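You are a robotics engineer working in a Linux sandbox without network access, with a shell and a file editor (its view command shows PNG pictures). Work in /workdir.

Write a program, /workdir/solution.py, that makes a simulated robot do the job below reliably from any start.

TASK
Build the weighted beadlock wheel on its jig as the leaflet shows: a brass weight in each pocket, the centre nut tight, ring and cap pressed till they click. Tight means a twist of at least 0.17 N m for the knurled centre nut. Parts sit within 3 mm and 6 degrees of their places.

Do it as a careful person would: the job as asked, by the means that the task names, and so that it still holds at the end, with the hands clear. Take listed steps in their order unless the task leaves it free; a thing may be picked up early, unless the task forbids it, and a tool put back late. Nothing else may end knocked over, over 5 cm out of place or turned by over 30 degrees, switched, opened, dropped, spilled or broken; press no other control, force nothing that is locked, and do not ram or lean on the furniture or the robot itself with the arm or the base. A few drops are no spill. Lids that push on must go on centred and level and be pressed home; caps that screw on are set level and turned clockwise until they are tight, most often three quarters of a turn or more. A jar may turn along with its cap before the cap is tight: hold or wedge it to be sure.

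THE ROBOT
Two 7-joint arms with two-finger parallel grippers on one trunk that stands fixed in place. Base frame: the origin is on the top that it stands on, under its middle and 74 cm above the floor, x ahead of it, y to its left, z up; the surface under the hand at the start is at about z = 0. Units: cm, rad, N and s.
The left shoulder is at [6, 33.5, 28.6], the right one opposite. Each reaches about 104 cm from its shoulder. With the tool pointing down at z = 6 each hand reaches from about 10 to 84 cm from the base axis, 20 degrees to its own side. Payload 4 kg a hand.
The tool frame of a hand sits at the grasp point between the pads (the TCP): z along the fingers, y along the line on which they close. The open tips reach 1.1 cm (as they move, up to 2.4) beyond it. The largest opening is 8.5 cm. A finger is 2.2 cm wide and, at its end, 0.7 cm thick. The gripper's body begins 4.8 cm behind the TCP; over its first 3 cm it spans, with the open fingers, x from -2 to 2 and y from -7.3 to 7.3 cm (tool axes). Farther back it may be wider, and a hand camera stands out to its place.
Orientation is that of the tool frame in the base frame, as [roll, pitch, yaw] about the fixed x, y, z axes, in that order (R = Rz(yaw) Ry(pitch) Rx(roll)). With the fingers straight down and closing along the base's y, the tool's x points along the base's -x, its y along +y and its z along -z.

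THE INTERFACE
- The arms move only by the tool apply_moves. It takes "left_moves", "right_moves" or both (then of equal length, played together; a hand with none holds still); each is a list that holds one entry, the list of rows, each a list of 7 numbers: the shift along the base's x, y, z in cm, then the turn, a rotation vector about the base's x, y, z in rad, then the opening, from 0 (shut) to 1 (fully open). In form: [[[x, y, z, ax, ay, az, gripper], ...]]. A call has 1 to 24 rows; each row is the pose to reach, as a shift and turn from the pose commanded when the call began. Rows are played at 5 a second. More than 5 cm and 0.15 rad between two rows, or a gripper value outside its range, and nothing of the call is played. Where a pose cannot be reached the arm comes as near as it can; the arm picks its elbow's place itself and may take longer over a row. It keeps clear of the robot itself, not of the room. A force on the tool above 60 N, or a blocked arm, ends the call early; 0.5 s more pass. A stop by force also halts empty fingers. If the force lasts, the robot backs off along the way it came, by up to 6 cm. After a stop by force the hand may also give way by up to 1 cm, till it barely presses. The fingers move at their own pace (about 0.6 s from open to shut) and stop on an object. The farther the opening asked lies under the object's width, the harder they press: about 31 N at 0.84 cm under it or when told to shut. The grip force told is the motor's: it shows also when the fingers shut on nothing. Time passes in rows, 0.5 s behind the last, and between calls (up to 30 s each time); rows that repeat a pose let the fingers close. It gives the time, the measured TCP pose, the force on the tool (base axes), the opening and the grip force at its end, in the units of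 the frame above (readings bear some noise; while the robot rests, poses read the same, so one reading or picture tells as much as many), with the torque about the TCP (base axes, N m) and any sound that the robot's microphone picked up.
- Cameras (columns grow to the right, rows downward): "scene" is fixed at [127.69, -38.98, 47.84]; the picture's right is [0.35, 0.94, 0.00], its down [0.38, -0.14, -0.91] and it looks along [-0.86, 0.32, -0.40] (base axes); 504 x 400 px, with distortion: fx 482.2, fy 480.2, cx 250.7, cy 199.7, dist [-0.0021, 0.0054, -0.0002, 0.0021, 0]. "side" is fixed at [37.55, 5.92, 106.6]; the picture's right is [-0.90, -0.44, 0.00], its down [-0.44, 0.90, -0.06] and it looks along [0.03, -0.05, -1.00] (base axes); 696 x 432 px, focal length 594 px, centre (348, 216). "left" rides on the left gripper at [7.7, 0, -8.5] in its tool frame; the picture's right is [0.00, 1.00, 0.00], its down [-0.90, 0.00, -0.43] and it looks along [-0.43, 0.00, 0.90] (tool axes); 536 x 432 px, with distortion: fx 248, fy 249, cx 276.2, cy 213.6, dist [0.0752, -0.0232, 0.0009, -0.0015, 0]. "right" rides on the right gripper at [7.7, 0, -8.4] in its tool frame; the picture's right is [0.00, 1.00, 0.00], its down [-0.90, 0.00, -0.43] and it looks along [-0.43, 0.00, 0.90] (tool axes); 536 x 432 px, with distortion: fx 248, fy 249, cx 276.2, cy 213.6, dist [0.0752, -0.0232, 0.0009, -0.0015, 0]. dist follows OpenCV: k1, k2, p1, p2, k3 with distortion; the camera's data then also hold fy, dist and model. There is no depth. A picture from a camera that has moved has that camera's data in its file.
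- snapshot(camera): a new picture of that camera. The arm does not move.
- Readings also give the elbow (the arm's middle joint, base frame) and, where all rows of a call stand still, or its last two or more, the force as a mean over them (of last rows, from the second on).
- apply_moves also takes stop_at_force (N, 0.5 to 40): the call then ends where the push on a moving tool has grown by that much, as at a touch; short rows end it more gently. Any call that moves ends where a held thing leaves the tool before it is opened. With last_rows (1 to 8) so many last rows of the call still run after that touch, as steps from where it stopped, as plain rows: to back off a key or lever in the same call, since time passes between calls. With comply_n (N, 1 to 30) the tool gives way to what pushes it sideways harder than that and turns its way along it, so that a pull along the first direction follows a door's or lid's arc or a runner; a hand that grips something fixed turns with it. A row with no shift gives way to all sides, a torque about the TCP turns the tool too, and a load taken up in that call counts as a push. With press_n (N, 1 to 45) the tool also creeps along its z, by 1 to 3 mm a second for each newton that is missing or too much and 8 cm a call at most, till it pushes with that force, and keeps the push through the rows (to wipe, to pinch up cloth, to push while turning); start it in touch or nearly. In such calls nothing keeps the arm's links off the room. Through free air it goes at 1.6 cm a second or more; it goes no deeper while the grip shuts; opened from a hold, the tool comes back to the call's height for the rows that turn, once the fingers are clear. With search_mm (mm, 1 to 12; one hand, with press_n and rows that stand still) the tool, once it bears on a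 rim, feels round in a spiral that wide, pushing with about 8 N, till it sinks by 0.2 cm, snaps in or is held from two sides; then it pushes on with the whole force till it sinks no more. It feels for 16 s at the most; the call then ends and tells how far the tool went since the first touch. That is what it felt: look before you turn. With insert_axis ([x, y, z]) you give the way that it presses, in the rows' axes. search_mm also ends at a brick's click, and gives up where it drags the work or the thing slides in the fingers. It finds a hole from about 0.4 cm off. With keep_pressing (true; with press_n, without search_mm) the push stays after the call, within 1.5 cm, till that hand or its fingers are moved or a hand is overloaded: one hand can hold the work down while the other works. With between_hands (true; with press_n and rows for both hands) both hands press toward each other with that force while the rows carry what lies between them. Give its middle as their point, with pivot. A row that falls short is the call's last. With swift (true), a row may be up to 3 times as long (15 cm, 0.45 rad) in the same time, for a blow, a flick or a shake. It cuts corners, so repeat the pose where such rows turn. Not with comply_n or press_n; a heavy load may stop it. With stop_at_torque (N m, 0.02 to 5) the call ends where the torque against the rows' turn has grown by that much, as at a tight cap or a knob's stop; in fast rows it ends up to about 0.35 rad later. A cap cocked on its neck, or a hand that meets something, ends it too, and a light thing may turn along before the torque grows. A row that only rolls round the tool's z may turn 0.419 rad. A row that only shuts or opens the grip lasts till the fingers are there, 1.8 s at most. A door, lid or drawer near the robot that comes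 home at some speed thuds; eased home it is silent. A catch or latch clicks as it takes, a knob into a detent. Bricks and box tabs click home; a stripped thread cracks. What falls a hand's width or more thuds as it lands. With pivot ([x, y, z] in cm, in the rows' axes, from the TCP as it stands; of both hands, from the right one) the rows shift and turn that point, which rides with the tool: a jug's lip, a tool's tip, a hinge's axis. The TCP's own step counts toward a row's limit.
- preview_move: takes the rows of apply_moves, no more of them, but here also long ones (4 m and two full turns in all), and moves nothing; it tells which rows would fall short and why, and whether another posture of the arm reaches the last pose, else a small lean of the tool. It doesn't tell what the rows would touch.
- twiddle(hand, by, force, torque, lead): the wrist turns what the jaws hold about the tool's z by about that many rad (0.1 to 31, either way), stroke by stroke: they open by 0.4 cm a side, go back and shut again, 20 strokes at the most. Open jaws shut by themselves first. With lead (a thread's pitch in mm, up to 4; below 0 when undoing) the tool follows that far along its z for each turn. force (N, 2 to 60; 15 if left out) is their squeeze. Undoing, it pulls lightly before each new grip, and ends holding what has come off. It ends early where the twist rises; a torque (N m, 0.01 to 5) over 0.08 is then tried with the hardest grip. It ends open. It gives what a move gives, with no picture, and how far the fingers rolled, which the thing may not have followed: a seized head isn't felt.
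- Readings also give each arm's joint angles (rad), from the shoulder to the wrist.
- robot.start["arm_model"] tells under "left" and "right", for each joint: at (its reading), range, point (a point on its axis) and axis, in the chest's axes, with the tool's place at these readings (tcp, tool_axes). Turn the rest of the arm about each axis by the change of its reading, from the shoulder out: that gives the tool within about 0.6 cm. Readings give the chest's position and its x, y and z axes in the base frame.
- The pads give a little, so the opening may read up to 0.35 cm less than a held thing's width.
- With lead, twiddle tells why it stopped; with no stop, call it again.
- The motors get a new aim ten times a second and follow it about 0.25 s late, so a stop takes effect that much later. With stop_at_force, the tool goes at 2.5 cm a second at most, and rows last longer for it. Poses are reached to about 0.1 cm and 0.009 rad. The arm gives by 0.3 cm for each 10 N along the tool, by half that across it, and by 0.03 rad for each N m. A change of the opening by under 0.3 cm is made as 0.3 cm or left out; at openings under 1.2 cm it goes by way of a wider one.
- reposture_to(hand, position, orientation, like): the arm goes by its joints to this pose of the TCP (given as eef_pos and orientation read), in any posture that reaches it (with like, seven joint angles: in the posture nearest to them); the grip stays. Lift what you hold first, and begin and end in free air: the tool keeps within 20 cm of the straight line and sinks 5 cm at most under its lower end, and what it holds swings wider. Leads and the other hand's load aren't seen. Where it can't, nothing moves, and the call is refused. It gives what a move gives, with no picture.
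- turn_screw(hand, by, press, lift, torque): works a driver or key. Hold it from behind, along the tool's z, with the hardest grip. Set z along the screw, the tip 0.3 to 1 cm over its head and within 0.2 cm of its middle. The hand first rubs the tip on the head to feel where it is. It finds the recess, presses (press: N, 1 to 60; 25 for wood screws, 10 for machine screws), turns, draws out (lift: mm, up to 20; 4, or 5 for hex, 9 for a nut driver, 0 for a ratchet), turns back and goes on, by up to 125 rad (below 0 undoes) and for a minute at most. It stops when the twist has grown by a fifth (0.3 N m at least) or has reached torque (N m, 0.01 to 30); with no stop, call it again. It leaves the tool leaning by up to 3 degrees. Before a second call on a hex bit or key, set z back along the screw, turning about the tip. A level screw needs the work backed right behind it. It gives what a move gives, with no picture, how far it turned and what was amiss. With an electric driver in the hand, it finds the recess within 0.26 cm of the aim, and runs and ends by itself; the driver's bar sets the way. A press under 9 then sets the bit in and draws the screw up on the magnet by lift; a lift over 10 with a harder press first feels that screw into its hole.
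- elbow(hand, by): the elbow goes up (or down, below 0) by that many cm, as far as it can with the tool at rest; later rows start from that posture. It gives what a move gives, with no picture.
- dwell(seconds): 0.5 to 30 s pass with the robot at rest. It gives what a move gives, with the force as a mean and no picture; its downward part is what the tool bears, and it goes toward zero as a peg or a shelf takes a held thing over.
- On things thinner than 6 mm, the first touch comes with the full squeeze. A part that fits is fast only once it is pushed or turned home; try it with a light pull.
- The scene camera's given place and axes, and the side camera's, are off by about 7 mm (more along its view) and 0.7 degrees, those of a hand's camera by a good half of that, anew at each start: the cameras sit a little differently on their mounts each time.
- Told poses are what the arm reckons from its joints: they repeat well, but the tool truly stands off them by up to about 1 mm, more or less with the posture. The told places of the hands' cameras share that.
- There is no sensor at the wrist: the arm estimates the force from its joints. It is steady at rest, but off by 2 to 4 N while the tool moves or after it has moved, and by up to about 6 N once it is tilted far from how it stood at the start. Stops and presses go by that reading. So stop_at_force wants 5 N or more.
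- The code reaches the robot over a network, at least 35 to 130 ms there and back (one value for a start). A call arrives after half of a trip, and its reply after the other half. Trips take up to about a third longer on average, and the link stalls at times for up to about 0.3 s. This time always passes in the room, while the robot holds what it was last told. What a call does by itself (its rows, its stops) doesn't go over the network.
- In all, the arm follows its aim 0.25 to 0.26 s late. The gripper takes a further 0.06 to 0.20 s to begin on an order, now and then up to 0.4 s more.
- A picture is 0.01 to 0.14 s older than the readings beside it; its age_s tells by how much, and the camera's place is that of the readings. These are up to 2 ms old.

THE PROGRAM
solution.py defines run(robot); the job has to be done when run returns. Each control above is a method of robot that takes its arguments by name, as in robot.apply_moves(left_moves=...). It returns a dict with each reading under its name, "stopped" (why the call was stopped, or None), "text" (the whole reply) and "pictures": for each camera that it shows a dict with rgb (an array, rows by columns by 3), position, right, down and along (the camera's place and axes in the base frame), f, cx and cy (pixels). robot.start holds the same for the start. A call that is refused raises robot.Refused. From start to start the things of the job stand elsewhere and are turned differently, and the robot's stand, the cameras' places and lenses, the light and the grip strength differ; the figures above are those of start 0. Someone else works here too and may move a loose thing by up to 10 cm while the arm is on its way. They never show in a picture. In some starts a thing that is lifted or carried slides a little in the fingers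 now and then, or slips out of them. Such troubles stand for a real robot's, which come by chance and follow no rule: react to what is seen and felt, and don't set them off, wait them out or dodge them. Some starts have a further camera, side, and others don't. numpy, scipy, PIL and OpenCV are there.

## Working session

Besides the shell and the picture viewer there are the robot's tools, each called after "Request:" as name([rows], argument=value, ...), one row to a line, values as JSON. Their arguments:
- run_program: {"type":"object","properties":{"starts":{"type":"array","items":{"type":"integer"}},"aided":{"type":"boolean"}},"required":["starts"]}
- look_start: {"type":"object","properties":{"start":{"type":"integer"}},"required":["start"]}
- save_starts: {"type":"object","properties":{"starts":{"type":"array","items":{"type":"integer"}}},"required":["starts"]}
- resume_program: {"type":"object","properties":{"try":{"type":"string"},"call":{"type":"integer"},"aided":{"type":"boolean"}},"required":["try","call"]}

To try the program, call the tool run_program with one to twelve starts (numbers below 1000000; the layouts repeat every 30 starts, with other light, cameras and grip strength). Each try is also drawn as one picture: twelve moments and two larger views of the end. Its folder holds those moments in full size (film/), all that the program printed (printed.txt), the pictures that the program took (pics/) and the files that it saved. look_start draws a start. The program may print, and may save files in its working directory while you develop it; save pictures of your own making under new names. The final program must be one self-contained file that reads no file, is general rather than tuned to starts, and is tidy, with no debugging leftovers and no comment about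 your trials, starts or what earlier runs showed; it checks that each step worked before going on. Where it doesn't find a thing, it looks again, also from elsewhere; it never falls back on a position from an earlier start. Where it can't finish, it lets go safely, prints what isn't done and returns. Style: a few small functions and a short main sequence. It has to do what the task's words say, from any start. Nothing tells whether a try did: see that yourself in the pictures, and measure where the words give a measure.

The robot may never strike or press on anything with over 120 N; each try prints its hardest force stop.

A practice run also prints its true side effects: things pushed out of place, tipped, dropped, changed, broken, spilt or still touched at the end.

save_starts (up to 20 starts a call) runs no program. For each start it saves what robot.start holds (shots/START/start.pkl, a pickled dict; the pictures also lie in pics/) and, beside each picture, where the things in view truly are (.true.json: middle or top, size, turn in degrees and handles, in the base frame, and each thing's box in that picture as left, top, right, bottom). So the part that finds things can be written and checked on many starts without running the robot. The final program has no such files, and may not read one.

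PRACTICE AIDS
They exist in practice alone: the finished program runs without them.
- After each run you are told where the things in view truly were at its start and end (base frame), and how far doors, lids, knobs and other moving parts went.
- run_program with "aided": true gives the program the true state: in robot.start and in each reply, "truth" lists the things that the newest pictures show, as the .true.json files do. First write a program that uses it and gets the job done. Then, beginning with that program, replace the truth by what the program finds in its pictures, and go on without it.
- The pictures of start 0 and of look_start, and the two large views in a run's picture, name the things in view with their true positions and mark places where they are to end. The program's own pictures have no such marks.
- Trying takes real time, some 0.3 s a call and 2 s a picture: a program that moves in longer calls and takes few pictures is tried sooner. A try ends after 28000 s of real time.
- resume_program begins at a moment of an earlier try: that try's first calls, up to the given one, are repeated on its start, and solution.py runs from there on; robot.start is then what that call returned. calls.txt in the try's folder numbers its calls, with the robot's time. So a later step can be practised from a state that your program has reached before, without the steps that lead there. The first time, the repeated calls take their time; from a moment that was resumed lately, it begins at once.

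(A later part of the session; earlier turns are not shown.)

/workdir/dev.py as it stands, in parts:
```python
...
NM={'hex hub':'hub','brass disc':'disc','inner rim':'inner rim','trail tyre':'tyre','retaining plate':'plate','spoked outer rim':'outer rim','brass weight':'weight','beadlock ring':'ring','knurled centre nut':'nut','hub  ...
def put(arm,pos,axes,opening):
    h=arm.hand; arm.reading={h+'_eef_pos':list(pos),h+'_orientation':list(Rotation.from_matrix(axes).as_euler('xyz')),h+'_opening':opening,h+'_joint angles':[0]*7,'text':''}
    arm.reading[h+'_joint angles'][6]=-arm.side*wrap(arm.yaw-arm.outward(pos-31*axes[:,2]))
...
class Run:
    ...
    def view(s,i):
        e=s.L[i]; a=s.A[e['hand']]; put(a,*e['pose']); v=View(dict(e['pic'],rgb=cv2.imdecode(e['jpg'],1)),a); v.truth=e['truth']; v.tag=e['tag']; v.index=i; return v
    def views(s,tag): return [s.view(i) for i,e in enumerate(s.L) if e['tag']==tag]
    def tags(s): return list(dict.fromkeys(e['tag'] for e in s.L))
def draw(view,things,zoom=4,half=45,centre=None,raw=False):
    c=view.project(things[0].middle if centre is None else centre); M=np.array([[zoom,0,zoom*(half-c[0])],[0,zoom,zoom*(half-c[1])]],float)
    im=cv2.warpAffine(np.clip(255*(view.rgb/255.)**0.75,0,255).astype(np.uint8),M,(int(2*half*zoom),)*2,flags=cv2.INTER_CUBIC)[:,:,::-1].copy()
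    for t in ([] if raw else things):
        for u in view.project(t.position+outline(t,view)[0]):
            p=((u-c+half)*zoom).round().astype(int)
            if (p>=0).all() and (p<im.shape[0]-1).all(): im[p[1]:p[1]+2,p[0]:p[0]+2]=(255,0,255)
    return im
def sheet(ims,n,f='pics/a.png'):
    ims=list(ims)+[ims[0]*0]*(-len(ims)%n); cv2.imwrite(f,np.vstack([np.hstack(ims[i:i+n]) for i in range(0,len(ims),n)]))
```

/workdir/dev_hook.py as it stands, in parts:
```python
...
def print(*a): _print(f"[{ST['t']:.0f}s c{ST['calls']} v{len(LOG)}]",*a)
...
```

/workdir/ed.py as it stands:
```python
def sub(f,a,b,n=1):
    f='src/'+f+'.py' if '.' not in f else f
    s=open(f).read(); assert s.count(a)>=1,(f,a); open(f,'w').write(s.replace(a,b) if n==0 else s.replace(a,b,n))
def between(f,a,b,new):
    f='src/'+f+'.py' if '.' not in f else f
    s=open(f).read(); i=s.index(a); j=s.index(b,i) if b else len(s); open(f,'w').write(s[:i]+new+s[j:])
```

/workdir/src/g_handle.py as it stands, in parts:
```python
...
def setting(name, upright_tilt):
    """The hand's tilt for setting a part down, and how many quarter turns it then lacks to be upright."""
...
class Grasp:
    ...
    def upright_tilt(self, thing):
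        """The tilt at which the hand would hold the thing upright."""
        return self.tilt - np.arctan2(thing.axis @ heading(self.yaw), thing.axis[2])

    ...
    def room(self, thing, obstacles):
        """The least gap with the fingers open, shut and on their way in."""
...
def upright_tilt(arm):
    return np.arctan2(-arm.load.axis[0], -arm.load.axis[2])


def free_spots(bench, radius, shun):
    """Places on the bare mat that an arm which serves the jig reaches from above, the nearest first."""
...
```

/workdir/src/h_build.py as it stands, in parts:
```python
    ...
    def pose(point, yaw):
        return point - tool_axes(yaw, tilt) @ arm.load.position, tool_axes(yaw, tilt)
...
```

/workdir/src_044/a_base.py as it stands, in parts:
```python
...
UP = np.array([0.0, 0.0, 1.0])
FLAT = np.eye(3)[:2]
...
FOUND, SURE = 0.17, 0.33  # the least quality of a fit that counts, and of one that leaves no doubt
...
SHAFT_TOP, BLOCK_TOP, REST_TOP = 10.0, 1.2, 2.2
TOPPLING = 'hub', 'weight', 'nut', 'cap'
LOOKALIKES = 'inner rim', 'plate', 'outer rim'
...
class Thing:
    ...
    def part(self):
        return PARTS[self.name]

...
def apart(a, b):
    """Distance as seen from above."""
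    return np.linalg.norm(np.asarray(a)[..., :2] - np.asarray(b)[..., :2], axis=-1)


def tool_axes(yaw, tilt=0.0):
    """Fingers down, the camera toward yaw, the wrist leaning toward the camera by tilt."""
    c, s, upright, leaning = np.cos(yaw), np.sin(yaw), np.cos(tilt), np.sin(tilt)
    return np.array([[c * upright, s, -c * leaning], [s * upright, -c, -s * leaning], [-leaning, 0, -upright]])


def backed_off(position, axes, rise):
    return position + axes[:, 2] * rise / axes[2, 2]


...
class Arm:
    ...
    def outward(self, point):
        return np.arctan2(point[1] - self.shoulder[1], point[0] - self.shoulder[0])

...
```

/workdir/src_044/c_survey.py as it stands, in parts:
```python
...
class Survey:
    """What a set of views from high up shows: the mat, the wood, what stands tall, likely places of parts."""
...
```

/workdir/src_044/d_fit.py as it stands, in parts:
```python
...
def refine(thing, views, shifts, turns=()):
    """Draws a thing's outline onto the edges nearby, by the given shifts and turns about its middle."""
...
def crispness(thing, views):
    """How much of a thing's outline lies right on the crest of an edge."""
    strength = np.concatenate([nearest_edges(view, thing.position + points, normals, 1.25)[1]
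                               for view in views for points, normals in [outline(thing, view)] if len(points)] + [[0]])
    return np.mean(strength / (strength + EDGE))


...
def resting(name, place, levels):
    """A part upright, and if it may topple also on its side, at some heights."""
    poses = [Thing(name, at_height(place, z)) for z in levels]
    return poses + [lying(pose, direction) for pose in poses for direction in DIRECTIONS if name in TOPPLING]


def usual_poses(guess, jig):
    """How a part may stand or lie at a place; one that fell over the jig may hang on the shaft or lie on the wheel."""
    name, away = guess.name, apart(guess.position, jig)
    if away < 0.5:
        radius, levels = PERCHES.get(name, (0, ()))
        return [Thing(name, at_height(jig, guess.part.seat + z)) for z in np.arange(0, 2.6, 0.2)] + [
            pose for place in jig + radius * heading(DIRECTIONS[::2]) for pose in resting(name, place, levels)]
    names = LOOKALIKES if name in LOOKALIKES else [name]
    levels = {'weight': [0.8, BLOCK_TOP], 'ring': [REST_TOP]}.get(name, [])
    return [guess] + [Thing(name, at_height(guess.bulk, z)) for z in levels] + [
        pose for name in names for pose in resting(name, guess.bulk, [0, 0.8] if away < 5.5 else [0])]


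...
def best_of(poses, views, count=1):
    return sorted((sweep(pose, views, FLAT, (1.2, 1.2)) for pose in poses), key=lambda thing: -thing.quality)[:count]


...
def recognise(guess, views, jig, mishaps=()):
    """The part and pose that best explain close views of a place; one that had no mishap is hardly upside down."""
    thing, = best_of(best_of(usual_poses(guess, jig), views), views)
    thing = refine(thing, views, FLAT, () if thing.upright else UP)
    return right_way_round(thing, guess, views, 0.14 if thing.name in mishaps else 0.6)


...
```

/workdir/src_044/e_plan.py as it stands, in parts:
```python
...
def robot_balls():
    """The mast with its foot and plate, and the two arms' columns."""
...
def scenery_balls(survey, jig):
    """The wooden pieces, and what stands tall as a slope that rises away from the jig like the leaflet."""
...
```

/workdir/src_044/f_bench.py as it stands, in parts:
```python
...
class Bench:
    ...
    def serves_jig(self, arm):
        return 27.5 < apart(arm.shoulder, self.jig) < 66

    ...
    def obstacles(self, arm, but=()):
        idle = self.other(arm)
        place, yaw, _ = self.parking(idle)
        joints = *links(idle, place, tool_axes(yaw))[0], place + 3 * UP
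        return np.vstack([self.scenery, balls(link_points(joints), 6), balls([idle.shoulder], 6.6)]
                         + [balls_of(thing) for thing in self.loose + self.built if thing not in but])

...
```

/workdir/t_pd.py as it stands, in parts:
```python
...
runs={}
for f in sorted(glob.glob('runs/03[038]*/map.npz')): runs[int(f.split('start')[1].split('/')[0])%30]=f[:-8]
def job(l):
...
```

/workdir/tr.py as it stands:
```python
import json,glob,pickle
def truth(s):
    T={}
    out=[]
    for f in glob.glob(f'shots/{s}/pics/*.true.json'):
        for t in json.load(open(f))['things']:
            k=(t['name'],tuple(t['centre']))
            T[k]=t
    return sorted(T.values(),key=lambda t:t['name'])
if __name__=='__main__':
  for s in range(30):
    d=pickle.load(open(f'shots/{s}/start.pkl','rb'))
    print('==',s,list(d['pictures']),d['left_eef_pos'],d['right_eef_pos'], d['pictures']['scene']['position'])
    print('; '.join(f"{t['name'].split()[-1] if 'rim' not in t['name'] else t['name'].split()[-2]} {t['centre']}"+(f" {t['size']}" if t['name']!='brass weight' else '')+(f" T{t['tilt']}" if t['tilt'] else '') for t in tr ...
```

```bash
cd /workdir && cat ex_fault.py; cat lg.sh; ls runs | tail -12; tail -60 runs/047_start366/printed.txt | cut -c1-200
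```

```text
FAULT=dict(rng=None,armed=None,p=0.3)
_play=Arm.play
def play(self,poses,**o):
    F=FAULT
    if F['rng'] is None: F['rng']=np.random.default_rng(int(abs(self.robot.start['pictures']['scene']['position'][0])*1e4)+SEED)
    if self.load and F['armed'] is not None and not o and len(poses)>1:
        if F['armed']>=min(len(poses),20): F['armed']-=len(poses); F['armed']=max(F['armed'],0)
        else:
            k=F['armed']; F['armed']=None; lost=self.load; w=min(self.opening+1.2,8.5)
            rows=[[*(p-self.position),*Rotation.from_matrix(a@self.axes.T).as_rotvec(),(w if i>=k else 0)/8.5] for i,(p,a) in enumerate(poses[:k+3])]
            self.reading=self.robot.apply_moves(**{self.hand+'_moves':[np.array(rows).tolist()]})
            self.load=None; self.open_to(w); print('INJECT',lost.name,self.position,'d',round(apart(self.position,self.jig)))
            raise Dropped(f'the {lost.name} was let go')
    return _play(self,poses,**o)
Arm.play=play
_take=Arm.take_in
def take(self,t):
    _take(self,t); F=FAULT; p=F['p']*(0.5 if t.name=='weight' else 1)*(1 if t.upright else 0.3)
    F['armed']=int(F['rng'].integers(2,14)) if F['rng'].random()<p else None
Arm.take_in=take
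_lg=Arm.let_go
def lg(self,*a): FAULT['armed']=None; _lg(self,*a)
Arm.let_go=lg
_stock=Bench.take_stock
def stock(b,v):
    _stock(b,v); print('   true odd:',[(NM[t['name']],t['centre'],t['tilt']) for t in {(x['name'],tuple(x['centre'])):x for e in LOG[-len(v):] for x in e['truth'] or []}.values() if t['tilt']>4 and t['name']!='leaflet'])
Bench.take_stock=stock
#!/bin/bash
# lg.sh RUN_start from to
grep -v POSTURE runs/$1/log.txt | cut -c1-${4:-210} | awk -v a=${2:-0} -v b=${3:-99999} '{t=$1; gsub(/[^0-9]/,"",t); if (t+0>=a && t+0<=b) print}'
044_start359
045_start18
045_start26
046_start18
047_start362
047_start366
047_start371
047_start373
047_start376
047_start379
047_start382
047_start388
```

```bash
cd /workdir && grep -v "~" runs/047_start366/log.txt | cut -c1-190 | tail -40; echo; grep -v "~" runs/047_start379/log.txt | cut -c1-190 | tail -28
```

```text
[87s c41 v16] stock tyre[37. 25.]0.89 hub[33. -4.]0.88 disc[ 22. -48.]0.80 ring[ 28. -32.]0.64 cap[ 38. -28.]0.68 plate[ 36. -11.]0.74 inner rim[14. -9.]0.70 outer rim[  4. -14.]0.49 nut[ 36
[87s c41 v16]    true odd: []
[118s c59 v24] cal left [ 0.03 -0.19  0.79  0.45 -0.25  0.3 ] [25.44 -9.98  0.  ]
[150s c78 v32] cal right [0.16 0.26 0.29 0.19 0.27 0.62] [ 25.45 -10.03   0.  ]
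[150s c78 v32] stock tyre[37. 24.]0.89 hub[32. -4.]0.95 disc[ 22. -47.]0.85 ring[ 28. -31.]0.87 cap[ 37. -28.]0.87 plate[ 36. -10.]0.94 inner rim[14. -9.]0.78 outer rim[  4. -14.]0.66 nut[ 3
[150s c78 v32]    true odd: []
[161s c82 v34]   inspect weight[ 26.25 -13.25] -> weight[ 26.32 -13.14   0.8 ] q0.45 err[-0.08  0.06  0.  ]
[173s c91 v36]   sight -0.06 q0.32 err[ 0.01  0.06 -0.  ] o1.08
[176s c93 v36] INJECT weight [ 26.34 -13.24  11.11] d 3
[176s c93 v36] Trying again, as the weight was let go.
[254s c131 v52] stock tyre[37. 24.]0.89 hub[32. -4.]0.95 disc[ 22. -47.]0.85 ring[ 28. -31.]0.86 cap[ 37. -28.]0.87 plate[ 36. -10.]0.94 inner rim[14. -9.]0.78 outer rim[  4. -14.]0.66 nut[ 
[254s c131 v52]    true odd: [('weight', [24.9, -12.6, 1.4], 90)]
[270s c136 v54]   inspect weight[ 24.75 -12.5 ] -> weight[ 24.35 -12.37   0.  ] q0.29 err[-0.55  0.23 -0.3 ] T90
[279s c141 v55] Trying again, as the fingers met something beside the weight.
[285s c145 v57]   inspect weight[26.34 -7.4 ] -> weight[26.28 -7.33  0.8 ] q0.44 err[-0.12  0.07  0.  ]
[298s c154 v59]   sight 0.00 q0.24 err[ 0.05  0.11 -0.  ] T1 o1.08
[301s c156 v59] INJECT weight [26.51 -6.7  11.15] d 3
[301s c156 v59] Trying again, as the weight was let go.
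[393s c199 v77] stock tyre[37. 24.]0.87 hub[32. -4.]0.95 disc[ 22. -47.]0.85 ring[ 28. -31.]0.87 cap[ 37. -28.]0.88 plate[ 36. -10.]0.94 inner rim[14. -9.]0.77 outer rim[  4. -14.]0.67 nut[ 
[393s c199 v77]    true odd: [('weight', [24.5, -5.9, 1.3], 91), ('weight', [24.9, -12.6, 1.3], 90)]
[407s c203 v79]   inspect weight[ 24.75 -12.5 ] -> weight[ 24.32 -12.31   0.  ] q0.28 err[-0.58  0.29 -0.2 ] T90
[417s c208 v80] Trying again, as the fingers met something beside the weight.
[424s c212 v82]   inspect weight[24.91 -6.34] -> weight[24.93 -6.17  0.  ] q0.30 err[ 0.43 -0.27 -0.2 ] T91
[434s c217 v83] Trying again, as the fingers met something beside the weight.
[442s c221 v85]   inspect weight[ 24.32 -12.31] -> weight[ 24.29 -12.31   0.  ] q0.28 err[-0.61  0.29 -0.2 ] T90
[451s c226 v86] Trying again, as the fingers met something beside the weight.
[459s c230 v88]   inspect weight[24.03 -5.53] -> weight[24.81 -6.29  0.  ] q0.31 err[ 0.31 -0.39 -0.2 ] T90
[467s c235 v89] Stopped, as the fingers met something beside the weight. Not done: hub, disc, inner rim, weight, plate, tyre, outer rim, ring, nut, cap.
[474s c237 v89] wall 543 cpu 52 MB 362

[781s c407 v122]   inspect weight[30.54 -0.01] -> None 
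[802s c412 v123]   pockets phase -26.5 filled [1 1 1 1 0 0] true [33.0]
[802s c412 v123] == weight
[811s c416 v125]   inspect weight[33.5  1. ] -> None 
[830s c422 v127]   inspect weight[53.5  27.25] -> weight[53.46 27.41  0.  ] q0.51 err[0.06 0.01 0.  ]
[846s c431 v129]   sight -0.06 q0.30 err[-0.01  0.02 -0.  ] o1.08
[848s c432 v129]   picked left rel1.6 tilt0 off0 gap1.1 o1.08 load weight[-0.03  0.01  3.84] ax[ 0.01 -0.01 -1.  ] q0.00
[857s c435 v130]   sight 0.03 q0.37 err[ 0.15  0.07 -0.04] o1.08
[867s c442 v130]   lower [-0.03 -0.01 -0.07]
[871s c446 v131]   pockets phase -26.5 filled [1 1 1 1 1 0] true [33.0]
[871s c446 v131] == weight
[946s c482 v147] stock tyre[39. 27.]0.86 ring[ 44. -17.]0.87 cap[ 34. -16.]0.94 plate[ 9. 10.]0.88 outer rim[32. -8.]0.71 nut[ 40. -32.]0.91 weight[34.  1.]0.22
[946s c482 v147]    true odd: [('weight', [32.6, 1.0, 1.3], 90)]
[961s c486 v149]   inspect weight[33.5   1.25] -> None 
[971s c490 v151]   inspect weight[33.75 -0.75] -> None 
[981s c494 v153]   inspect weight[43.5  -6.75] -> None 
[1058s c530 v169] stock tyre[39. 27.]0.85 ring[ 44. -17.]0.88 cap[ 34. -16.]0.93 plate[ 9. 10.]0.88 outer rim[32. -8.]0.73 nut[ 40. -32.]0.93 weight[34.  0.]0.20
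[1058s c530 v169]    true odd: [('weight', [32.6, 1.0, 1.3], 90)]
[1072s c534 v171]   inspect weight[33.75  0.5 ] -> None 
[1083s c539 v173]   inspect weight[30.75  3.  ] -> None 
[1092s c543 v175]   inspect weight[44. -7.] -> None 
[1168s c579 v191] stock tyre[39. 27.]0.86 ring[ 44. -17.]0.87 cap[ 34. -16.]0.93 plate[ 9. 10.]0.87 outer rim[32. -8.]0.73 nut[ 40. -32.]0.92 weight[34.  1.]0.27
[1168s c579 v191]    true odd: [('weight', [32.6, 1.0, 1.3], 90)]
[1182s c583 v193]   inspect weight[33.5  1. ] -> None 
[1192s c587 v195]   inspect weight[33.75 -0.75] -> None 
[1201s c591 v197]   inspect weight[44. -7.] -> None 
[1201s c591 v197] Stopped, as the weight was not found. Not done: weight, plate, tyre, outer rim, ring, nut, cap.
[1210s c593 v197] wall 1365 cpu 120 MB 398
```

```bash
cd /workdir && cat > t_l.py <<'E'
exec(open('dev.py').read())
def show(d,idx,guess):
    R=Run('runs/'+d); jig=R.A['left'].jig; V=[R.view(i) for i in idx]
    g=Thing('weight',np.array(guess,float))
    P=usual_poses(g,jig)
    B=best_of(P,V,60)
    print(d,idx,'jig',jig)
    for t in B[:4]+[b for b in B if not b.upright][:2]+[b for b in B if not b.upright and b.ground>0.5][:2]:
        r=refine(t,V,FLAT,() if t.upright else UP)
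        print('  ',t.middle,t.axis,round(t.quality,2),'->',r.middle,r.axis,round(r.quality,2),round(crispness(r,V),2))
    print('   truth',[(x['centre'],x['tilt'],x['yaw']) for x in V[0].truth if 'weight'==NM[x['name']] and x['tilt']>4])
    r=refine([b for b in B if not b.upright and b.ground>0.5][0],V,FLAT,UP)
    return [draw(v,[r],raw=raw) for v in V for raw in (1,0)]
ims=show('047_start366',[52,53],[24.75,-12.5,0])+show('047_start366',[80,81],[24.91,-6.34,0])+show('047_start379',[147,148],[33.5,1,0])
sheet(ims,4)
E
python t_l.py
```

```text
047_start366 [52, 53] jig [25.44 -9.98  0.  ]
   [ 24.39 -12.38   1.1 ] [0. 0. 1.] 0.27 -> [ 24.35 -12.37   1.1 ] [0. 0. 1.] 0.29 0.22
   [ 24.39 -12.38   1.1 ] [0. 0. 1.] 0.27 -> [ 24.35 -12.37   1.1 ] [0. 0. 1.] 0.29 0.22
   [ 24.75 -12.5    1.32] [ 0.97 -0.26  0.  ] 0.25 -> [ 24.8  -12.56   1.32] [ 0.95 -0.32  0.  ] 0.27 0.33
   [ 24.75 -12.5    1.32] [ 0.87 -0.5   0.  ] 0.23 -> [ 24.83 -12.52   1.32] [ 0.9  -0.43  0.  ] 0.24 0.25
   [ 24.75 -12.5    1.32] [ 0.97 -0.26  0.  ] 0.25 -> [ 24.8  -12.56   1.32] [ 0.95 -0.32  0.  ] 0.27 0.33
   [ 24.75 -12.5    1.32] [ 0.87 -0.5   0.  ] 0.23 -> [ 24.83 -12.52   1.32] [ 0.9  -0.43  0.  ] 0.24 0.25
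   [ 24.75 -12.5    1.32] [ 0.97 -0.26  0.  ] 0.25 -> [ 24.8  -12.56   1.32] [ 0.95 -0.32  0.  ] 0.27 0.33
   [ 24.75 -12.5    1.32] [ 0.87 -0.5   0.  ] 0.23 -> [ 24.83 -12.52   1.32] [ 0.9  -0.43  0.  ] 0.24 0.25
   truth [([24.9, -12.6, 1.4], 90, 70.0)]
047_start366 [80, 81] jig [25.44 -9.98  0.  ]
   [24.91 -6.22  1.1 ] [0. 0. 1.] 0.33 -> [24.93 -6.18  1.1 ] [0. 0. 1.] 0.3 0.2
   [24.91 -6.22  1.1 ] [0. 0. 1.] 0.33 -> [24.93 -6.18  1.1 ] [0. 0. 1.] 0.3 0.2
   [24.55 -5.74  2.3 ] [0. 0. 1.] 0.31 -> [24.62 -5.71  2.3 ] [0. 0. 1.] 0.3 0.21
   [24.67 -5.98  1.9 ] [0. 0. 1.] 0.3 -> [24.6  -6.06  1.9 ] [0. 0. 1.] 0.27 0.19
   [24.31 -5.74  1.32] [ 0.71 -0.71  0.  ] 0.26 -> [24.3  -5.79  1.32] [ 0.71 -0.71  0.  ] 0.27 0.19
   [24.55 -5.98  1.32] [-0.71  0.71  0.  ] 0.25 -> [24.44 -5.93  1.32] [-0.7   0.71  0.  ] 0.25 0.24
   [24.31 -5.74  1.32] [ 0.71 -0.71  0.  ] 0.26 -> [24.3  -5.79  1.32] [ 0.71 -0.71  0.  ] 0.27 0.19
   [24.55 -5.98  1.32] [-0.71  0.71  0.  ] 0.25 -> [24.44 -5.93  1.32] [-0.7   0.71  0.  ] 0.25 0.24
   truth [([24.5, -5.9, 1.3], 91, -135.0), ([24.9, -12.6, 1.3], 90, 70.0)]
047_start379 [147, 148] jig [30.57 -0.04  0.  ]
   [32.66  1.    1.32] [ 0.5  -0.87  0.  ] 0.2 -> [32.61  0.92  1.32] [ 0.55 -0.83  0.  ] 0.21 0.35
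   [32.54  1.    0.52] [ 0.5  -0.87  0.  ] 0.18 -> [32.58  0.95  0.52] [ 0.55 -0.83  0.  ] 0.19 0.32
   [32.78  1.    1.32] [-0.5   0.87  0.  ] 0.18 -> [32.8   1.03  1.32] [-0.59  0.81  0.  ] 0.17 0.22
   [32.54  0.88  0.52] [-0.5   0.87  0.  ] 0.17 -> [32.6   0.92  0.52] [-0.54  0.84  0.  ] 0.18 0.31
   [32.66  1.    1.32] [ 0.5  -0.87  0.  ] 0.2 -> [32.61  0.92  1.32] [ 0.55 -0.83  0.  ] 0.21 0.35
   [32.54  1.    0.52] [ 0.5  -0.87  0.  ] 0.18 -> [32.58  0.95  0.52] [ 0.55 -0.83  0.  ] 0.19 0.32
   [32.66  1.    1.32] [ 0.5  -0.87  0.  ] 0.2 -> [32.61  0.92  1.32] [ 0.55 -0.83  0.  ] 0.21 0.35
   [32.78  1.    1.32] [-0.5   0.87  0.  ] 0.18 -> [32.8   1.03  1.32] [-0.59  0.81  0.  ] 0.17 0.22
   truth [([32.6, 1.0, 1.3], 90, 30.0)]
```

View /workdir/pics/a.png

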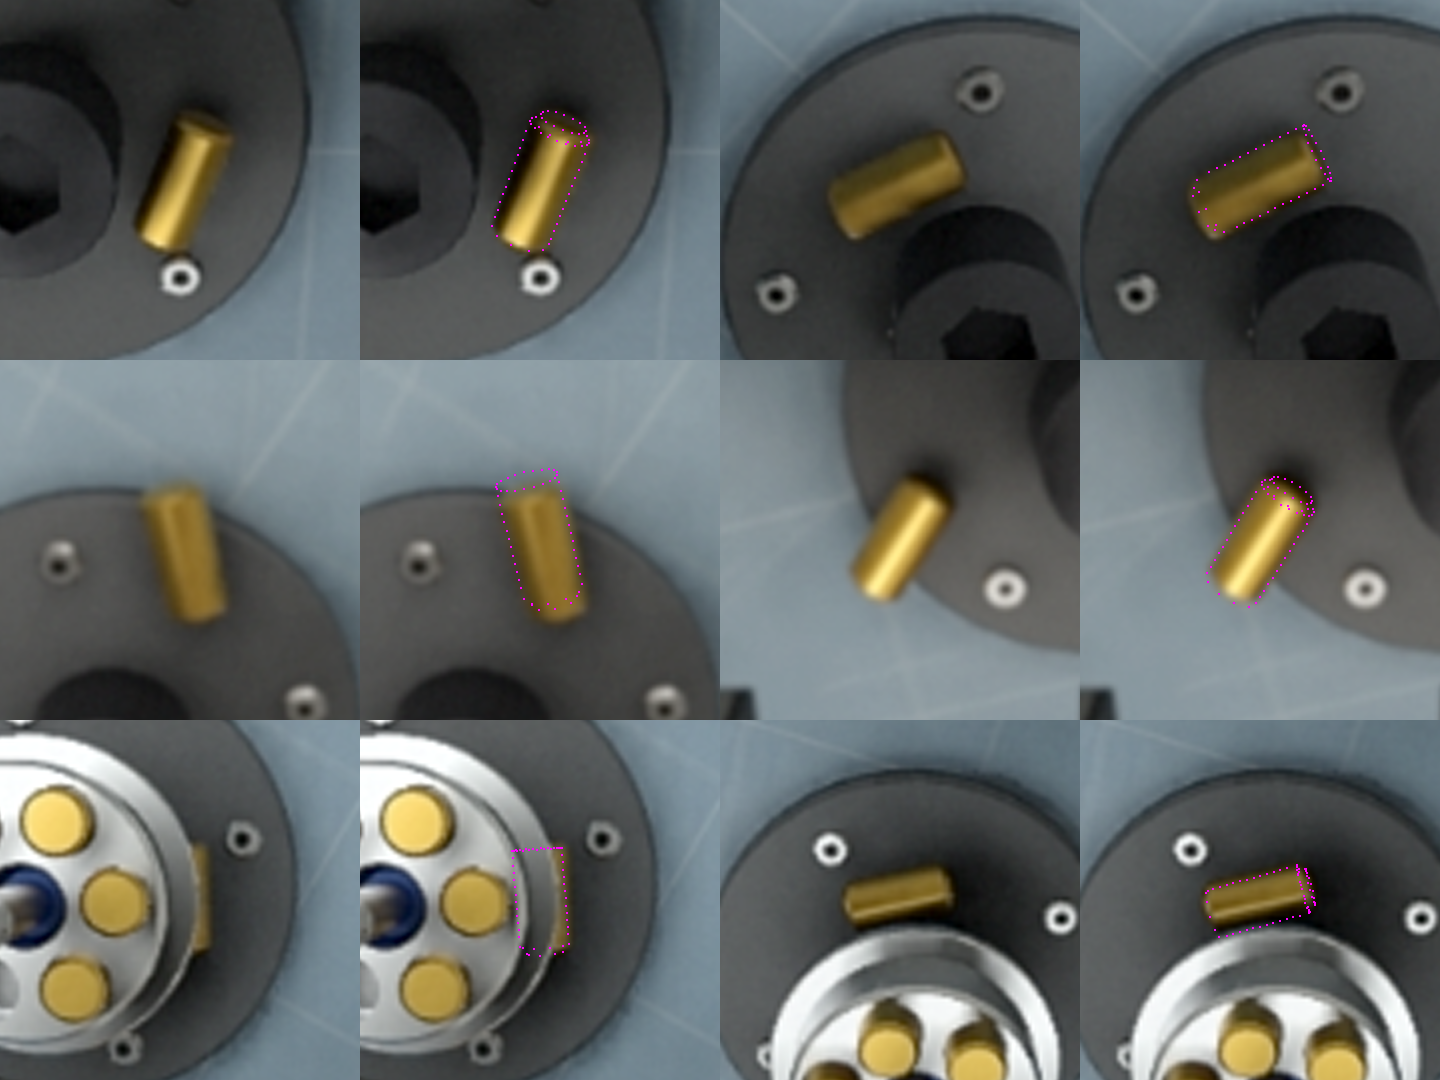

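```bash
cd /workdir && for d in runs/03[5-9]_* runs/04[1-4]_*; do [ -f $d/log.txt ] && grep -H "left the tool" $d/log.txt | grep -v snap | cut -c1-150 | sed 's/runs\///; s/log.txt//' ; done | head -50; for d in runs/04[1-4]_*; do grep -H "slipped" $d/log.txt | cut -c1-120| sed 's/runs\///; s/log.txt//'; done
```

```text
037_start211/:[210s c112 v40]     ~  r  [49.38, -61.25, 6.61] F [2.3, 0.2, 0.1] ['row 14: the held thing left the tool'] 
037_start216/:[382s c184 v52]     ~  r  [45.66, -75.16, 6.58] F [-0.8, -0.8, -1.1] ['row 9: the held thing left the tool'] 
038_start242/:[1069s c571 v167]     ~  r  [33.19, 4.25, 7.01] F [-0.3, -1.9, -0.3] ['row 8: the held thing left the tool'] 
038_start245/:[1329s c757 v233]     ~  r  [12.01, 4.76, 11.66] F [-0.5, -3.2, -2.1] ['row 4: the held thing left the tool'] 
038_start245/:[1632s c928 v284]     ~  r  [30.51, -5.02, 13.02] F [-3.0, -4.3, -5.6] ['row 2: the held thing left the tool'] 
038_start245/:[2021s c1041 v314]     ~  r  [30.54, -4.88, 18.18] F [-0.5, -2.0, -5.0] ['row 4: the held thing left the tool'] 
038_start246/:[1171s c687 v165]     ~  l  [25.42, -10.08, 12.7] F [-0.2, 1.7, -2.1] ['row 2: the held thing left the tool'] 
038_start247/:[1765s c970 v270]     ~  l  [20.6, -4.96, 13.11] F [-0.9, -0.5, 0.8] ['row 2: the held thing left the tool'] 
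038_start249/:[829s c405 v132]     ~  r  [17.45, -2.16, 11.55] F [0.3, 0.9, 0.7] ['row 1: the held thing left the tool'] 
038_start249/:[1704s c915 v258]     ~  r  [30.41, -0.19, 12.91] F [-0.4, -0.3, 0.6] ['row 2: the held thing left the tool'] 
038_start252/:[1388s c764 v216]     ~  l  [30.53, 0.03, 12.89] F [-1.9, 1.8, -1.5] ['row 2: the held thing left the tool'] 
038_start253/:[1094s c586 v168]     ~  r  [38.7, 5.21, 7.6] F [0.1, 5.5, 1.5] ['row 8: the held thing left the tool'] 
038_start253/:[1629s c897 v239]     ~  r  [30.57, -9.96, 13.07] F [-0.4, 3.4, 0.5] ['row 2: the held thing left the tool'] 
039_start255/:[458s c224 v74]     ~  r  [28.27, -1.41, 7.86] F [0.0, 0.0, 0.7] ['hardest press of base, trunk or arm so far: 39 N', 'row 3
039_start258/:[226s c115 v40]     ~  r  [65.9, -39.81, 12.62] F [1.8, -0.8, -1.8] ['heard: thud', 'row 13: the held thing left the tool'] 
041_start300/:[737s c472 v119]     ~  l  [44.86, -4.37, 12.59] F [1.2, 0.9, -0.4] ['row 3: the held thing left the tool'] 
041_start301/:[649s c413 v104]     ~  r  [30.58, -15.09, 13.28] F [0.9, 0.1, 0.3] ['row 2: the held thing left the tool'] 
041_start302/:[766s c479 v114]     ~  l  [25.49, 5.2, 13.13] F [-0.4, -0.9, -2.4] ['row 2: the held thing left the tool'] 
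041_start303/:[894s c502 v117]     ~  r  [20.53, -0.08, 13.13] F [1.4, -0.1, 0.1] ['row 2: the held thing left the tool'] 
041_start304/:[892s c507 v128]     ~  r  [30.57, -0.11, 12.92] F [-1.4, 0.4, -0.7] ['row 2: the held thing left the tool'] 
041_start305/:[761s c497 v115]     ~  r  [30.66, -4.96, 13.11] F [-0.6, 1.8, -0.7] ['row 2: the held thing left the tool'] 
041_start306/:[806s c512 v122]     ~  r  [36.21, -49.86, 8.29] F [-0.3, -1.1, 1.2] ['row 4: the held thing left the tool'] 
041_start307/:[815s c526 v124]     ~  l  [20.57, -5.11, 12.96] F [-0.5, -1.9, -0.8] ['row 2: the held thing left the tool'] 
041_start308/:[801s c489 v118]     ~  l  [30.63, 9.92, 13.13] F [-2.7, 1.7, -1.6] ['row 2: the held thing left the tool'] 
041_start309/:[892s c571 v119]     ~  r  [30.55, -0.1, 12.99] F [-0.6, -0.8, -2.0] ['row 2: the held thing left the tool'] 
041_start310/:[678s c438 v110]     ~  l  [44.92, -4.47, 12.49] F [1.1, -0.7, -1.1] ['row 2: the held thing left the tool'] 
042_start312/:[702s c441 v112]     ~  l  [30.6, 0.05, 13.17] F [-0.1, 3.2, 0.9] ['row 2: the held thing left the tool'] 
042_start315/:[469s c281 v74]     ~  l  [21.1, -12.86, 11.28] F [0.1, 0.1, -0.6] ['row 4: the held thing left the tool'] 
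042_start316/:[309s c167 v50]     ~  l  [25.43, 5.11, 11.95] F [-1.6, 0.1, 2.2] ['row 5: the held thing left the tool'] 
042_start316/:[666s c354 v105]     ~  l  [24.11, 29.48, 4.96] F [-1.1, 1.2, 1.3] ['row 1: the held thing left the tool'] 
042_start316/:[1102s c616 v165]     ~  l  [25.43, 5.08, 13.03] F [-2.0, -1.3, -1.1] ['row 2: the held thing left the tool'] 
042_start317/:[508s c321 v89]     ~  l  [60.95, -9.95, 10.42] F [-0.1, 1.1, 1.1] ['row 4: the held thing left the tool'] 
042_start317/:[752s c469 v127]     ~  l  [9.09, -15.81, 9.45] F [-0.7, 1.2, -0.3] ['row 1: the held thing left the tool'] 
042_start317/:[1043s c630 v167]     ~  l  [45.04, -4.56, 12.59] F [-1.3, -0.7, 0.3] ['row 2: the held thing left the tool'] 
042_start318/:[747s c463 v110]     ~  r  [30.59, -10.04, 11.99] F [0.6, 0.4, -0.2] ['row 2: the held thing left the tool'] 
042_start319/:[927s c557 v115]     ~  r  [30.47, -0.1, 13.06] F [-0.5, 0.5, -1.2] ['row 2: the held thing left the tool'] 
042_start322/:[781s c459 v116]     ~  r  [30.53, 0.04, 12.88] F [-1.7, -0.9, 0.1] ['row 2: the held thing left the tool'] 
042_start323/:[700s c438 v106]     ~  r  [30.61, -20.04, 13.15] F [1.2, -0.3, -0.2] ['row 2: the held thing left the tool'] 
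043_start314/:[870s c13 v0]     ~  r  [30.53, -10.02, 13.02] F [-0.9, -0.1, -0.7] ['row 2: the held thing left the tool'] 
044_start324/:[1025s c593 v134]     ~  l  [20.57, -15.13, 12.7] F [0.2, -0.7, -2.0] ['row 2: the held thing left the tool'] 
044_start325/:[965s c595 v132]     ~  r  [25.53, -5.0, 13.13] F [3.2, 1.2, 0.0] ['row 2: the held thing left the tool'] 
044_start326/:[810s c484 v123]     ~  r  [30.51, -0.13, 12.98] F [-0.2, 1.0, -1.1] ['row 2: the held thing left the tool'] 
044_start327/:[1048s c512 v123]     ~  l  [22.46, -16.99, 10.93] F [0.4, 0.0, -0.8] ['row 4: the held thing left the tool'] 
044_start329/:[825s c516 v120]     ~  r  [30.66, 0.01, 13.0] F [0.4, 2.0, -0.9] ['row 2: the held thing left the tool'] 
044_start339/:[777s c469 v114]     ~  r  [30.54, 0.13, 12.93] F [1.2, 0.1, -1.7] ['row 2: the held thing left the tool'] 
044_start357/:[725s c450 v110]     ~  r  [30.57, -0.07, 12.9] F [1.4, -0.1, -1.9] ['row 2: the held thing left the tool'] 
044_start359/:[780s c487 v120]     ~  r  [30.6, -0.03, 13.04] F [0.8, -0.3, -0.7] ['row 2: the held thing left the tool'] 
041_start306/:[807s c513 v122] Trying again, as the nut slipped out of the fingers.
042_start315/:[470s c282 v74] Trying again, as the weight slipped out of the fingers.
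042_start316/:[310s c168 v50] Trying again, as the disc slipped out of the fingers.
042_start316/:[668s c355 v105] Trying again, as the weight slipped out of the fingers.
042_start317/:[509s c322 v89] Trying again, as the weight slipped out of the fingers.
042_start317/:[753s c470 v127] Trying again, as the plate slipped out of the fingers.
044_start327/:[1050s c513 v123] Trying again, as the cap slipped out of the fingers.
```

```bash
cd /workdir && nproc && cp -r src src_047 && cat > t_e.py <<'E'
from ed import *
sub('d_fit',"""    names = LOOKALIKES if name in LOOKALIKES else [name]
    levels = {'weight': [0.8, BLOCK_TOP], 'ring': [REST_TOP]}.get(name, [])
""","""    if away < 4.3 and name in TOPPLING:
        return [guess] * int(guess.ground > 0.5) + resting(name, guess.bulk, [0.8])
    names = LOOKALIKES if name in LOOKALIKES else [name]
    levels = {'weight': [0.8, BLOCK_TOP], 'ring': [REST_TOP]}.get(name, [])
""")
sub('d_fit',"""    thing, = best_of(best_of(usual_poses(guess, jig), views), views)
    thing = refine(thing, views, FLAT, () if thing.upright else UP)
""","""    poses = best_of(best_of(usual_poses(guess, jig), views, 3), views, 3)
    things = [refine(pose, views, FLAT, () if pose.upright else UP) for pose in poses]
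    thing = things[0] if things[0].quality > SURE else max(things, key=lambda t: t.quality * crispness(t, views))
""")
E
python t_e.py && cat > t_reg.py <<'E'
import os; os.environ['OMP_NUM_THREADS']='1'; os.environ['OPENBLAS_NUM_THREADS']='1'
exec(open('dev.py').read())
cv2.setNumThreads(1)
OLD={}
for f in sorted(glob.glob('src_047/*.py')): exec(compile(open(f).read(),f,'exec'),OLD)
import re
def one(d):
    R=Run(d); jig=R.A['left'].jig; out=[]; n=0
    log=open(d+'/log.txt').read()
    for tag in [t for t in R.tags() if t.startswith('close ')]:
        w=tag.split(); name=' '.join(w[1:-4]); p=np.array([float(x) for x in w[-3:]]); i=int(w[-4])
        m=re.search(r' v%d\]   inspect .*-> (.*)'%(i+2),log); res=m.group(1) if m else '?'
        q=re.search(r' q(0\.\d\d)',res)
        if q and float(q.group(1))>0.36 and apart(p,jig)>4.3: continue
        V=R.views(tag)[:2]
        if len(V)<2: continue
        n+=1
        a=OLD['recognise'](OLD['Thing'](name,p),V,jig,{name}); b=recognise(Thing(name,p),V,jig,{name})
        if a.name!=b.name or np.linalg.norm(a.middle-b.middle)>0.1 or abs(a.axis@b.axis)<0.98:
            f=lambda t:f"{t.name} {t.middle} ax{t.axis} q{t.quality:.2f}"
            if max(a.quality,b.quality)>FOUND: out.append(f"{d[5:]} v{i} d{apart(p,jig):.1f} {f(a)} | {f(b)} | log {res[:90]}")
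    return n,out
from multiprocessing import Pool
D=sorted(glob.glob('runs/04[1247]_*'))
tot=0
with Pool(os.cpu_count()) as P:
    for n,out in P.imap(one,D):
        tot+=n
        for o in out: print(o,flush=True)
print(tot)
E
timeout 560 python t_reg.py
```

```text
2
041_start303 v32 d2.3 weight [22.65  1.03  2.3 ] ax[0. 0. 1.] q0.46 | weight [22.61  1.01  1.9 ] ax[0. 0. 1.] q0.45 | log weight[22.65  1.03  1.2 ] q0.46 
042_start316 v66 d2.3 disc [25.03  5.59  0.34] ax[0. 0. 1.] q0.18 | disc [25.17  5.45  1.15] ax[0. 0. 1.] q0.22 | log disc[25.47  5.07  3.29] q0.61 
042_start316 v72 d1.2 weight [26.34  5.52  1.32] ax[0.89 0.46 0.  ] q0.28 | weight [26.09  5.91  1.32] ax[0.75 0.66 0.  ] q0.26 | log None 
042_start316 v76 d1.6 weight [23.63  4.44  2.3 ] ax[0. 0. 1.] q0.24 | weight [25.86  4.77  1.32] ax[ 0.26 -0.97  0.  ] q0.20 | log None 
042_start322 v43 d9.4 weight [29.25 -8.15  0.52] ax[ 0.48 -0.88  0.  ] q0.26 | weight [29.67 -7.99  0.52] ax[ 0.17 -0.99  0.  ] q0.30 | log weight[29.68 -7.65  0.8 ] q0.36 
044_start328 v43 d13.8 weight [ 15.03 -19.45   0.52] ax[ 0.73 -0.69  0.  ] q0.24 | weight [ 14.88 -19.31   0.52] ax[ 0.81 -0.59  0.  ] q0.25 | log None 
044_start355 v32 d4.9 weight [20.57 -9.3   2.3 ] ax[0. 0. 1.] q0.35 | weight [20.39 -9.26  1.9 ] ax[0. 0. 1.] q0.50 | log weight[20.57 -9.3   1.2 ] q0.35 
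047_start362 v120 d0.1 weight [25.11  6.11  6.1 ] ax[0. 0. 1.] q0.30 | weight [24.85  6.2   5.7 ] ax[0. 0. 1.] q0.33 | log None 
047_start362 v160 d13.2 weight [31.69 -6.64  0.52] ax[ 0.74 -0.68  0.  ] q0.21 | weight [31.8  -6.56  0.52] ax[-0.59  0.81  0.  ] q0.22 | log weight[30.88 -5.9   0.52] ax[ 0.74 -0.68  0.  ] q0.21 err[-0.11 -0.04 -0.08] T90
047_start366 v52 d2.6 weight [ 24.35 -12.37   1.1 ] ax[0. 0. 1.] q0.29 | weight [ 24.8  -12.56   1.32] ax[ 0.95 -0.32  0.  ] q0.27 | log weight[ 24.35 -12.37   0.  ] q0.29 err[-0.55  0.23 -0.3 ] T90
047_start366 v77 d2.6 weight [ 24.32 -12.31   1.1 ] ax[0. 0. 1.] q0.28 | weight [ 24.9  -12.53   1.32] ax[-0.96  0.28  0.  ] q0.24 | log weight[ 24.32 -12.31   0.  ] q0.28 err[-0.58  0.29 -0.2 ] T90
047_start366 v80 d3.7 weight [24.93 -6.18  1.1 ] ax[0. 0. 1.] q0.30 | weight [24.46 -5.94  1.32] ax[ 0.72 -0.7   0.  ] q0.27 | log weight[24.93 -6.17  0.  ] q0.30 err[ 0.43 -0.27 -0.2 ] T91
047_start366 v83 d2.6 weight [ 24.29 -12.31   1.1 ] ax[0. 0. 1.] q0.28 | weight [ 24.9  -12.53   1.32] ax[-0.95  0.3   0.  ] q0.26 | log weight[ 24.29 -12.31   0.  ] q0.28 err[-0.61  0.29 -0.2 ] T90
047_start373 v95 d10.8 weight [21.14 -3.7   1.1 ] ax[0. 0. 1.] q0.29 | weight [21.17 -3.97  0.52] ax[ 0.84 -0.54  0.  ] q0.30 | log weight[21.14 -3.7   0.  ] q0.29 err[-0.06  0.2   0.5 ] T90
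047_start379 v101 d3.2 weight [33.78  0.03  1.1 ] ax[0. 0. 1.] q0.23 | weight [33.14  0.34  1.32] ax[ 0.54 -0.84  0.  ] q0.26 | log weight[33.78  0.03  0.  ] q0.23 err[ 0.58 -0.27 -0.3 ] T90
047_start379 v120 d0.0 weight [29.93  0.66  7.1 ] ax[0. 0. 1.] q0.30 | weight [30.1   0.68  7.3 ] ax[0. 0. 1.] q0.31 | log None 
047_start379 v149 d3.3 weight [32.96  0.71  1.1 ] ax[0. 0. 1.] q0.12 | weight [31.88  0.99  1.32] ax[0.7  0.72 0.  ] q0.20 | log None 
047_start379 v171 d3.0 weight [30.49  1.23  1.1 ] ax[0. 0. 1.] q0.22 | weight [30.19  0.67  1.32] ax[ 0.29 -0.96  0.  ] q0.10 | log None 
047_start382 v107 d5.2 weight [28.99 -6.44  1.32] ax[ 0.75 -0.67  0.  ] q0.21 | weight [28.61 -6.85  0.52] ax[ 0.67 -0.74  0.  ] q0.26 | log weight[29.92 -7.63  1.2 ] q0.33 err[0.12 0.17 0.5 ]
047_start382 v239 d17.8 weight [ 22.29 -16.01   1.1 ] ax[0. 0. 1.] q0.28 | weight [ 22.2  -16.14   0.52] ax[0.87 0.5  0.  ] q0.25 | log weight[ 21.14 -16.56   0.67] ax[0.88 0.47 0.  ] q0.33 err[0.01 0.06 0.07] T90
047_start388 v43 d13.7 weight [ 14.55 -19.11   0.52] ax[ 0.88 -0.47  0.  ] q0.21 | weight [ 13.19 -19.08   0.52] ax[0.96 0.27 0.  ] q0.21 | log None 
113
```

```bash
cd /workdir && python - <<'E'
from tr import truth
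import numpy as np
for L,p in((3,(22.6,1.0)),(25,(20.5,-9.3))):
    print([(t['name'],t['centre']) for t in truth(L) if np.hypot(t['centre'][0]-p[0],t['centre'][1]-p[1])<4])
E
grep -v "~" runs/047_start371/log.txt | cut -c1-200 | tail -24
```

```text
[('brass weight', [22.6, 1.1, 1.9])]
[('brass disc', [20.1, -10.6, 0.4]), ('brass weight', [20.3, -9.2, 1.8])]
[2378s c1307 v346]   inspect outer rim[41.25 -0.5 ] -> outer rim[41.2 -0.5  0. ] q0.52 err[ 0.1  -0.1   0.01]
[2391s c1314 v348]   sight 0.03 q0.52 err[ 0.09 -0.05  0.01] o5.68
[2393s c1315 v348]   picked left rel0.1 tilt0 off0 gap1.1 o5.68 load outer rim[-0.02 -0.    2.26] ax[-0.  0. -1.] q0.00
[2395s c1317 v349]   sight 0.00 q0.54 err[ 0.11 -0.07 -0.01] o5.68
[2402s c1322 v349]   lower [-0.04  0.    0.12]
[2406s c1325 v349] == ring
[2422s c1331 v351]   inspect ring[ 39. -21.] -> ring[ 39.15 -21.15   2.2 ] q0.60 err[ 0.15  0.05 -0.05]
[2435s c1338 v353]   sight -0.06 q0.34 err[ 0.04  0.1  -0.06] T2 o5.68
[2437s c1339 v353]   picked right rel1.2 tilt0 off0 gap1.1 o5.68 load ring[ 0.   -0.    1.84] ax[ 0.01  0.   -1.  ] q0.00
[2440s c1341 v353] INJECT ring [ 37.75 -13.37  12.59] d 15
[2440s c1341 v353] Trying again, as the ring was let go.
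[2517s c1379 v369] stock ring[ 40. -12.]0.72 cap[ 21. -16.]0.92 nut[ 24. -29.]0.83
[2517s c1379 v369]    true odd: [('weight', [30.9, -1.6, 5.5], 180), ('weight', [30.2, 1.4, 5.5], 180), ('weight', [29.4, -1.1, 5.5], 180), ('ring', [40.2, -11.8, 1.7], 180)]
[2517s c1379 v369] == ring
[2534s c1384 v371]   inspect ring[ 40.25 -11.75] -> ring[ 40.2  -11.97   1.85] ax[-0. -0. -1.] q0.64 err[ 0.   -0.17 -0.1 ] T180
[2565s c1397 v373]   sight -0.03 q0.50 err[ 0.04  0.07 -0.1 ] T179 o5.64
[2566s c1398 v373]   picked right rel0.8 tilt0.7 off0 gap1.1 o5.64 load ring[ 0.65 -0.    1.72] ax[0.64 0.   0.77] q0.00
[2566s c1398 v373] Trying again, as there is no free place for the ring.
[2570s c1399 v373] Trying again, as there is no free place for the ring.
[2570s c1399 v373] Trying again, as there is no free place for the ring.
[2570s c1399 v373] Trying again, as there is no free place for the ring.
[2570s c1399 v373] Trying again, as there is no free place for the ring.
[2570s c1399 v373] Stopped, as there is no free place for the ring. Not done: ring, nut, cap.
[2609s c1406 v373] wall 3188 cpu 252 MB 483
```

```bash
cd /workdir && cat > t_p.py <<'E'
exec(open('dev.py').read())
d='runs/047_start371'; R=Run(d); b=R.B; M=dict(np.load(d+'/map.npz'))
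b.survey=Survey.__new__(Survey); Survey.wood=property(lambda s:M['wood']); b.survey.__dict__.update({k:M[k] for k in('mat','tall','table')})
b.jig=b.arms[0].jig; C=R.D['checks'][1379]; mk=lambda L:[Thing(n,np.array(p),np.array(a),q) for n,p,a,q in L]
b.loose=[t for t in mk(C['loose']) if t.name!='ring']; b.built=mk(C['built']); b.scenery=np.vstack([robot_balls(),scenery_balls(b.survey,b.jig)])
for a in b.arms: a.edges=b.survey.edges
v=R.view(372); arm=b.active=R.A['right']; arm.asked=0
pos,axes,o=R.L[372]['pose']; put(arm,backed_off(pos,axes,4),axes,o)
arm.load=Thing('ring',np.array([0.65,0,1.72]),np.array([0.64,0,0.77]))
print('jig',b.jig,'edges',arm.edges,[b.serves_jig(a) for a in b.arms],arm.position)
load=arm.load; obstacles=b.obstacles(arm); above=5*UP; tilt,quarters=setting('ring',upright_tilt(arm))
S=free_spots(b,load.part.radius,()); print(len(S),tilt)
import collections; cnt=collections.Counter(); t0=time.time()
for spot,turn in product(S,np.arange(-2.4,2.5,0.4)):
    yaw=arm.outward(spot)+turn; axes=tool_axes(yaw,tilt)
    th=Thing('ring',spot,axes@load.axis); th=Thing('ring',spot-UP*th.ground,th.axis); place=th.position-axes@load.position
    r=min(room(arm,p,axes,arm.opening+1,obstacles) for p in (place,place+above))
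    cnt[round(r,1)]+=1
    if r>1.2 and cnt[round(r,1)]<3: print(spot,turn,r,place)
print(sorted(cnt.items()),time.time()-t0)
E
python t_p.py
```

```text
jig [30.6  -0.18  0.  ] edges [77.5  69.5  69.75] [np.True_, np.True_] [41.15 -7.97  7.58]
784 -1.15
[(-9.0, 10146), (np.float64(-5.2), 1), (np.float64(-5.0), 1), (np.float64(-4.9), 2), (np.float64(-4.8), 4), (np.float64(-4.6), 6), (np.float64(-4.5), 6), (np.float64(-4.4), 2), (np.float64(-4.3), 4), (np.float64(-4.2), 1), (np.float64(-4.1), 3), (np.float64(-4.0), 1), (np.float64(-1.5), 1), (np.float64(-0.4), 1), (np.float64(-0.1), 1), (np.float64(0.6), 10), (np.float64(0.8), 1), (np.float64(1.1), 1)] 4.022122144699097
```

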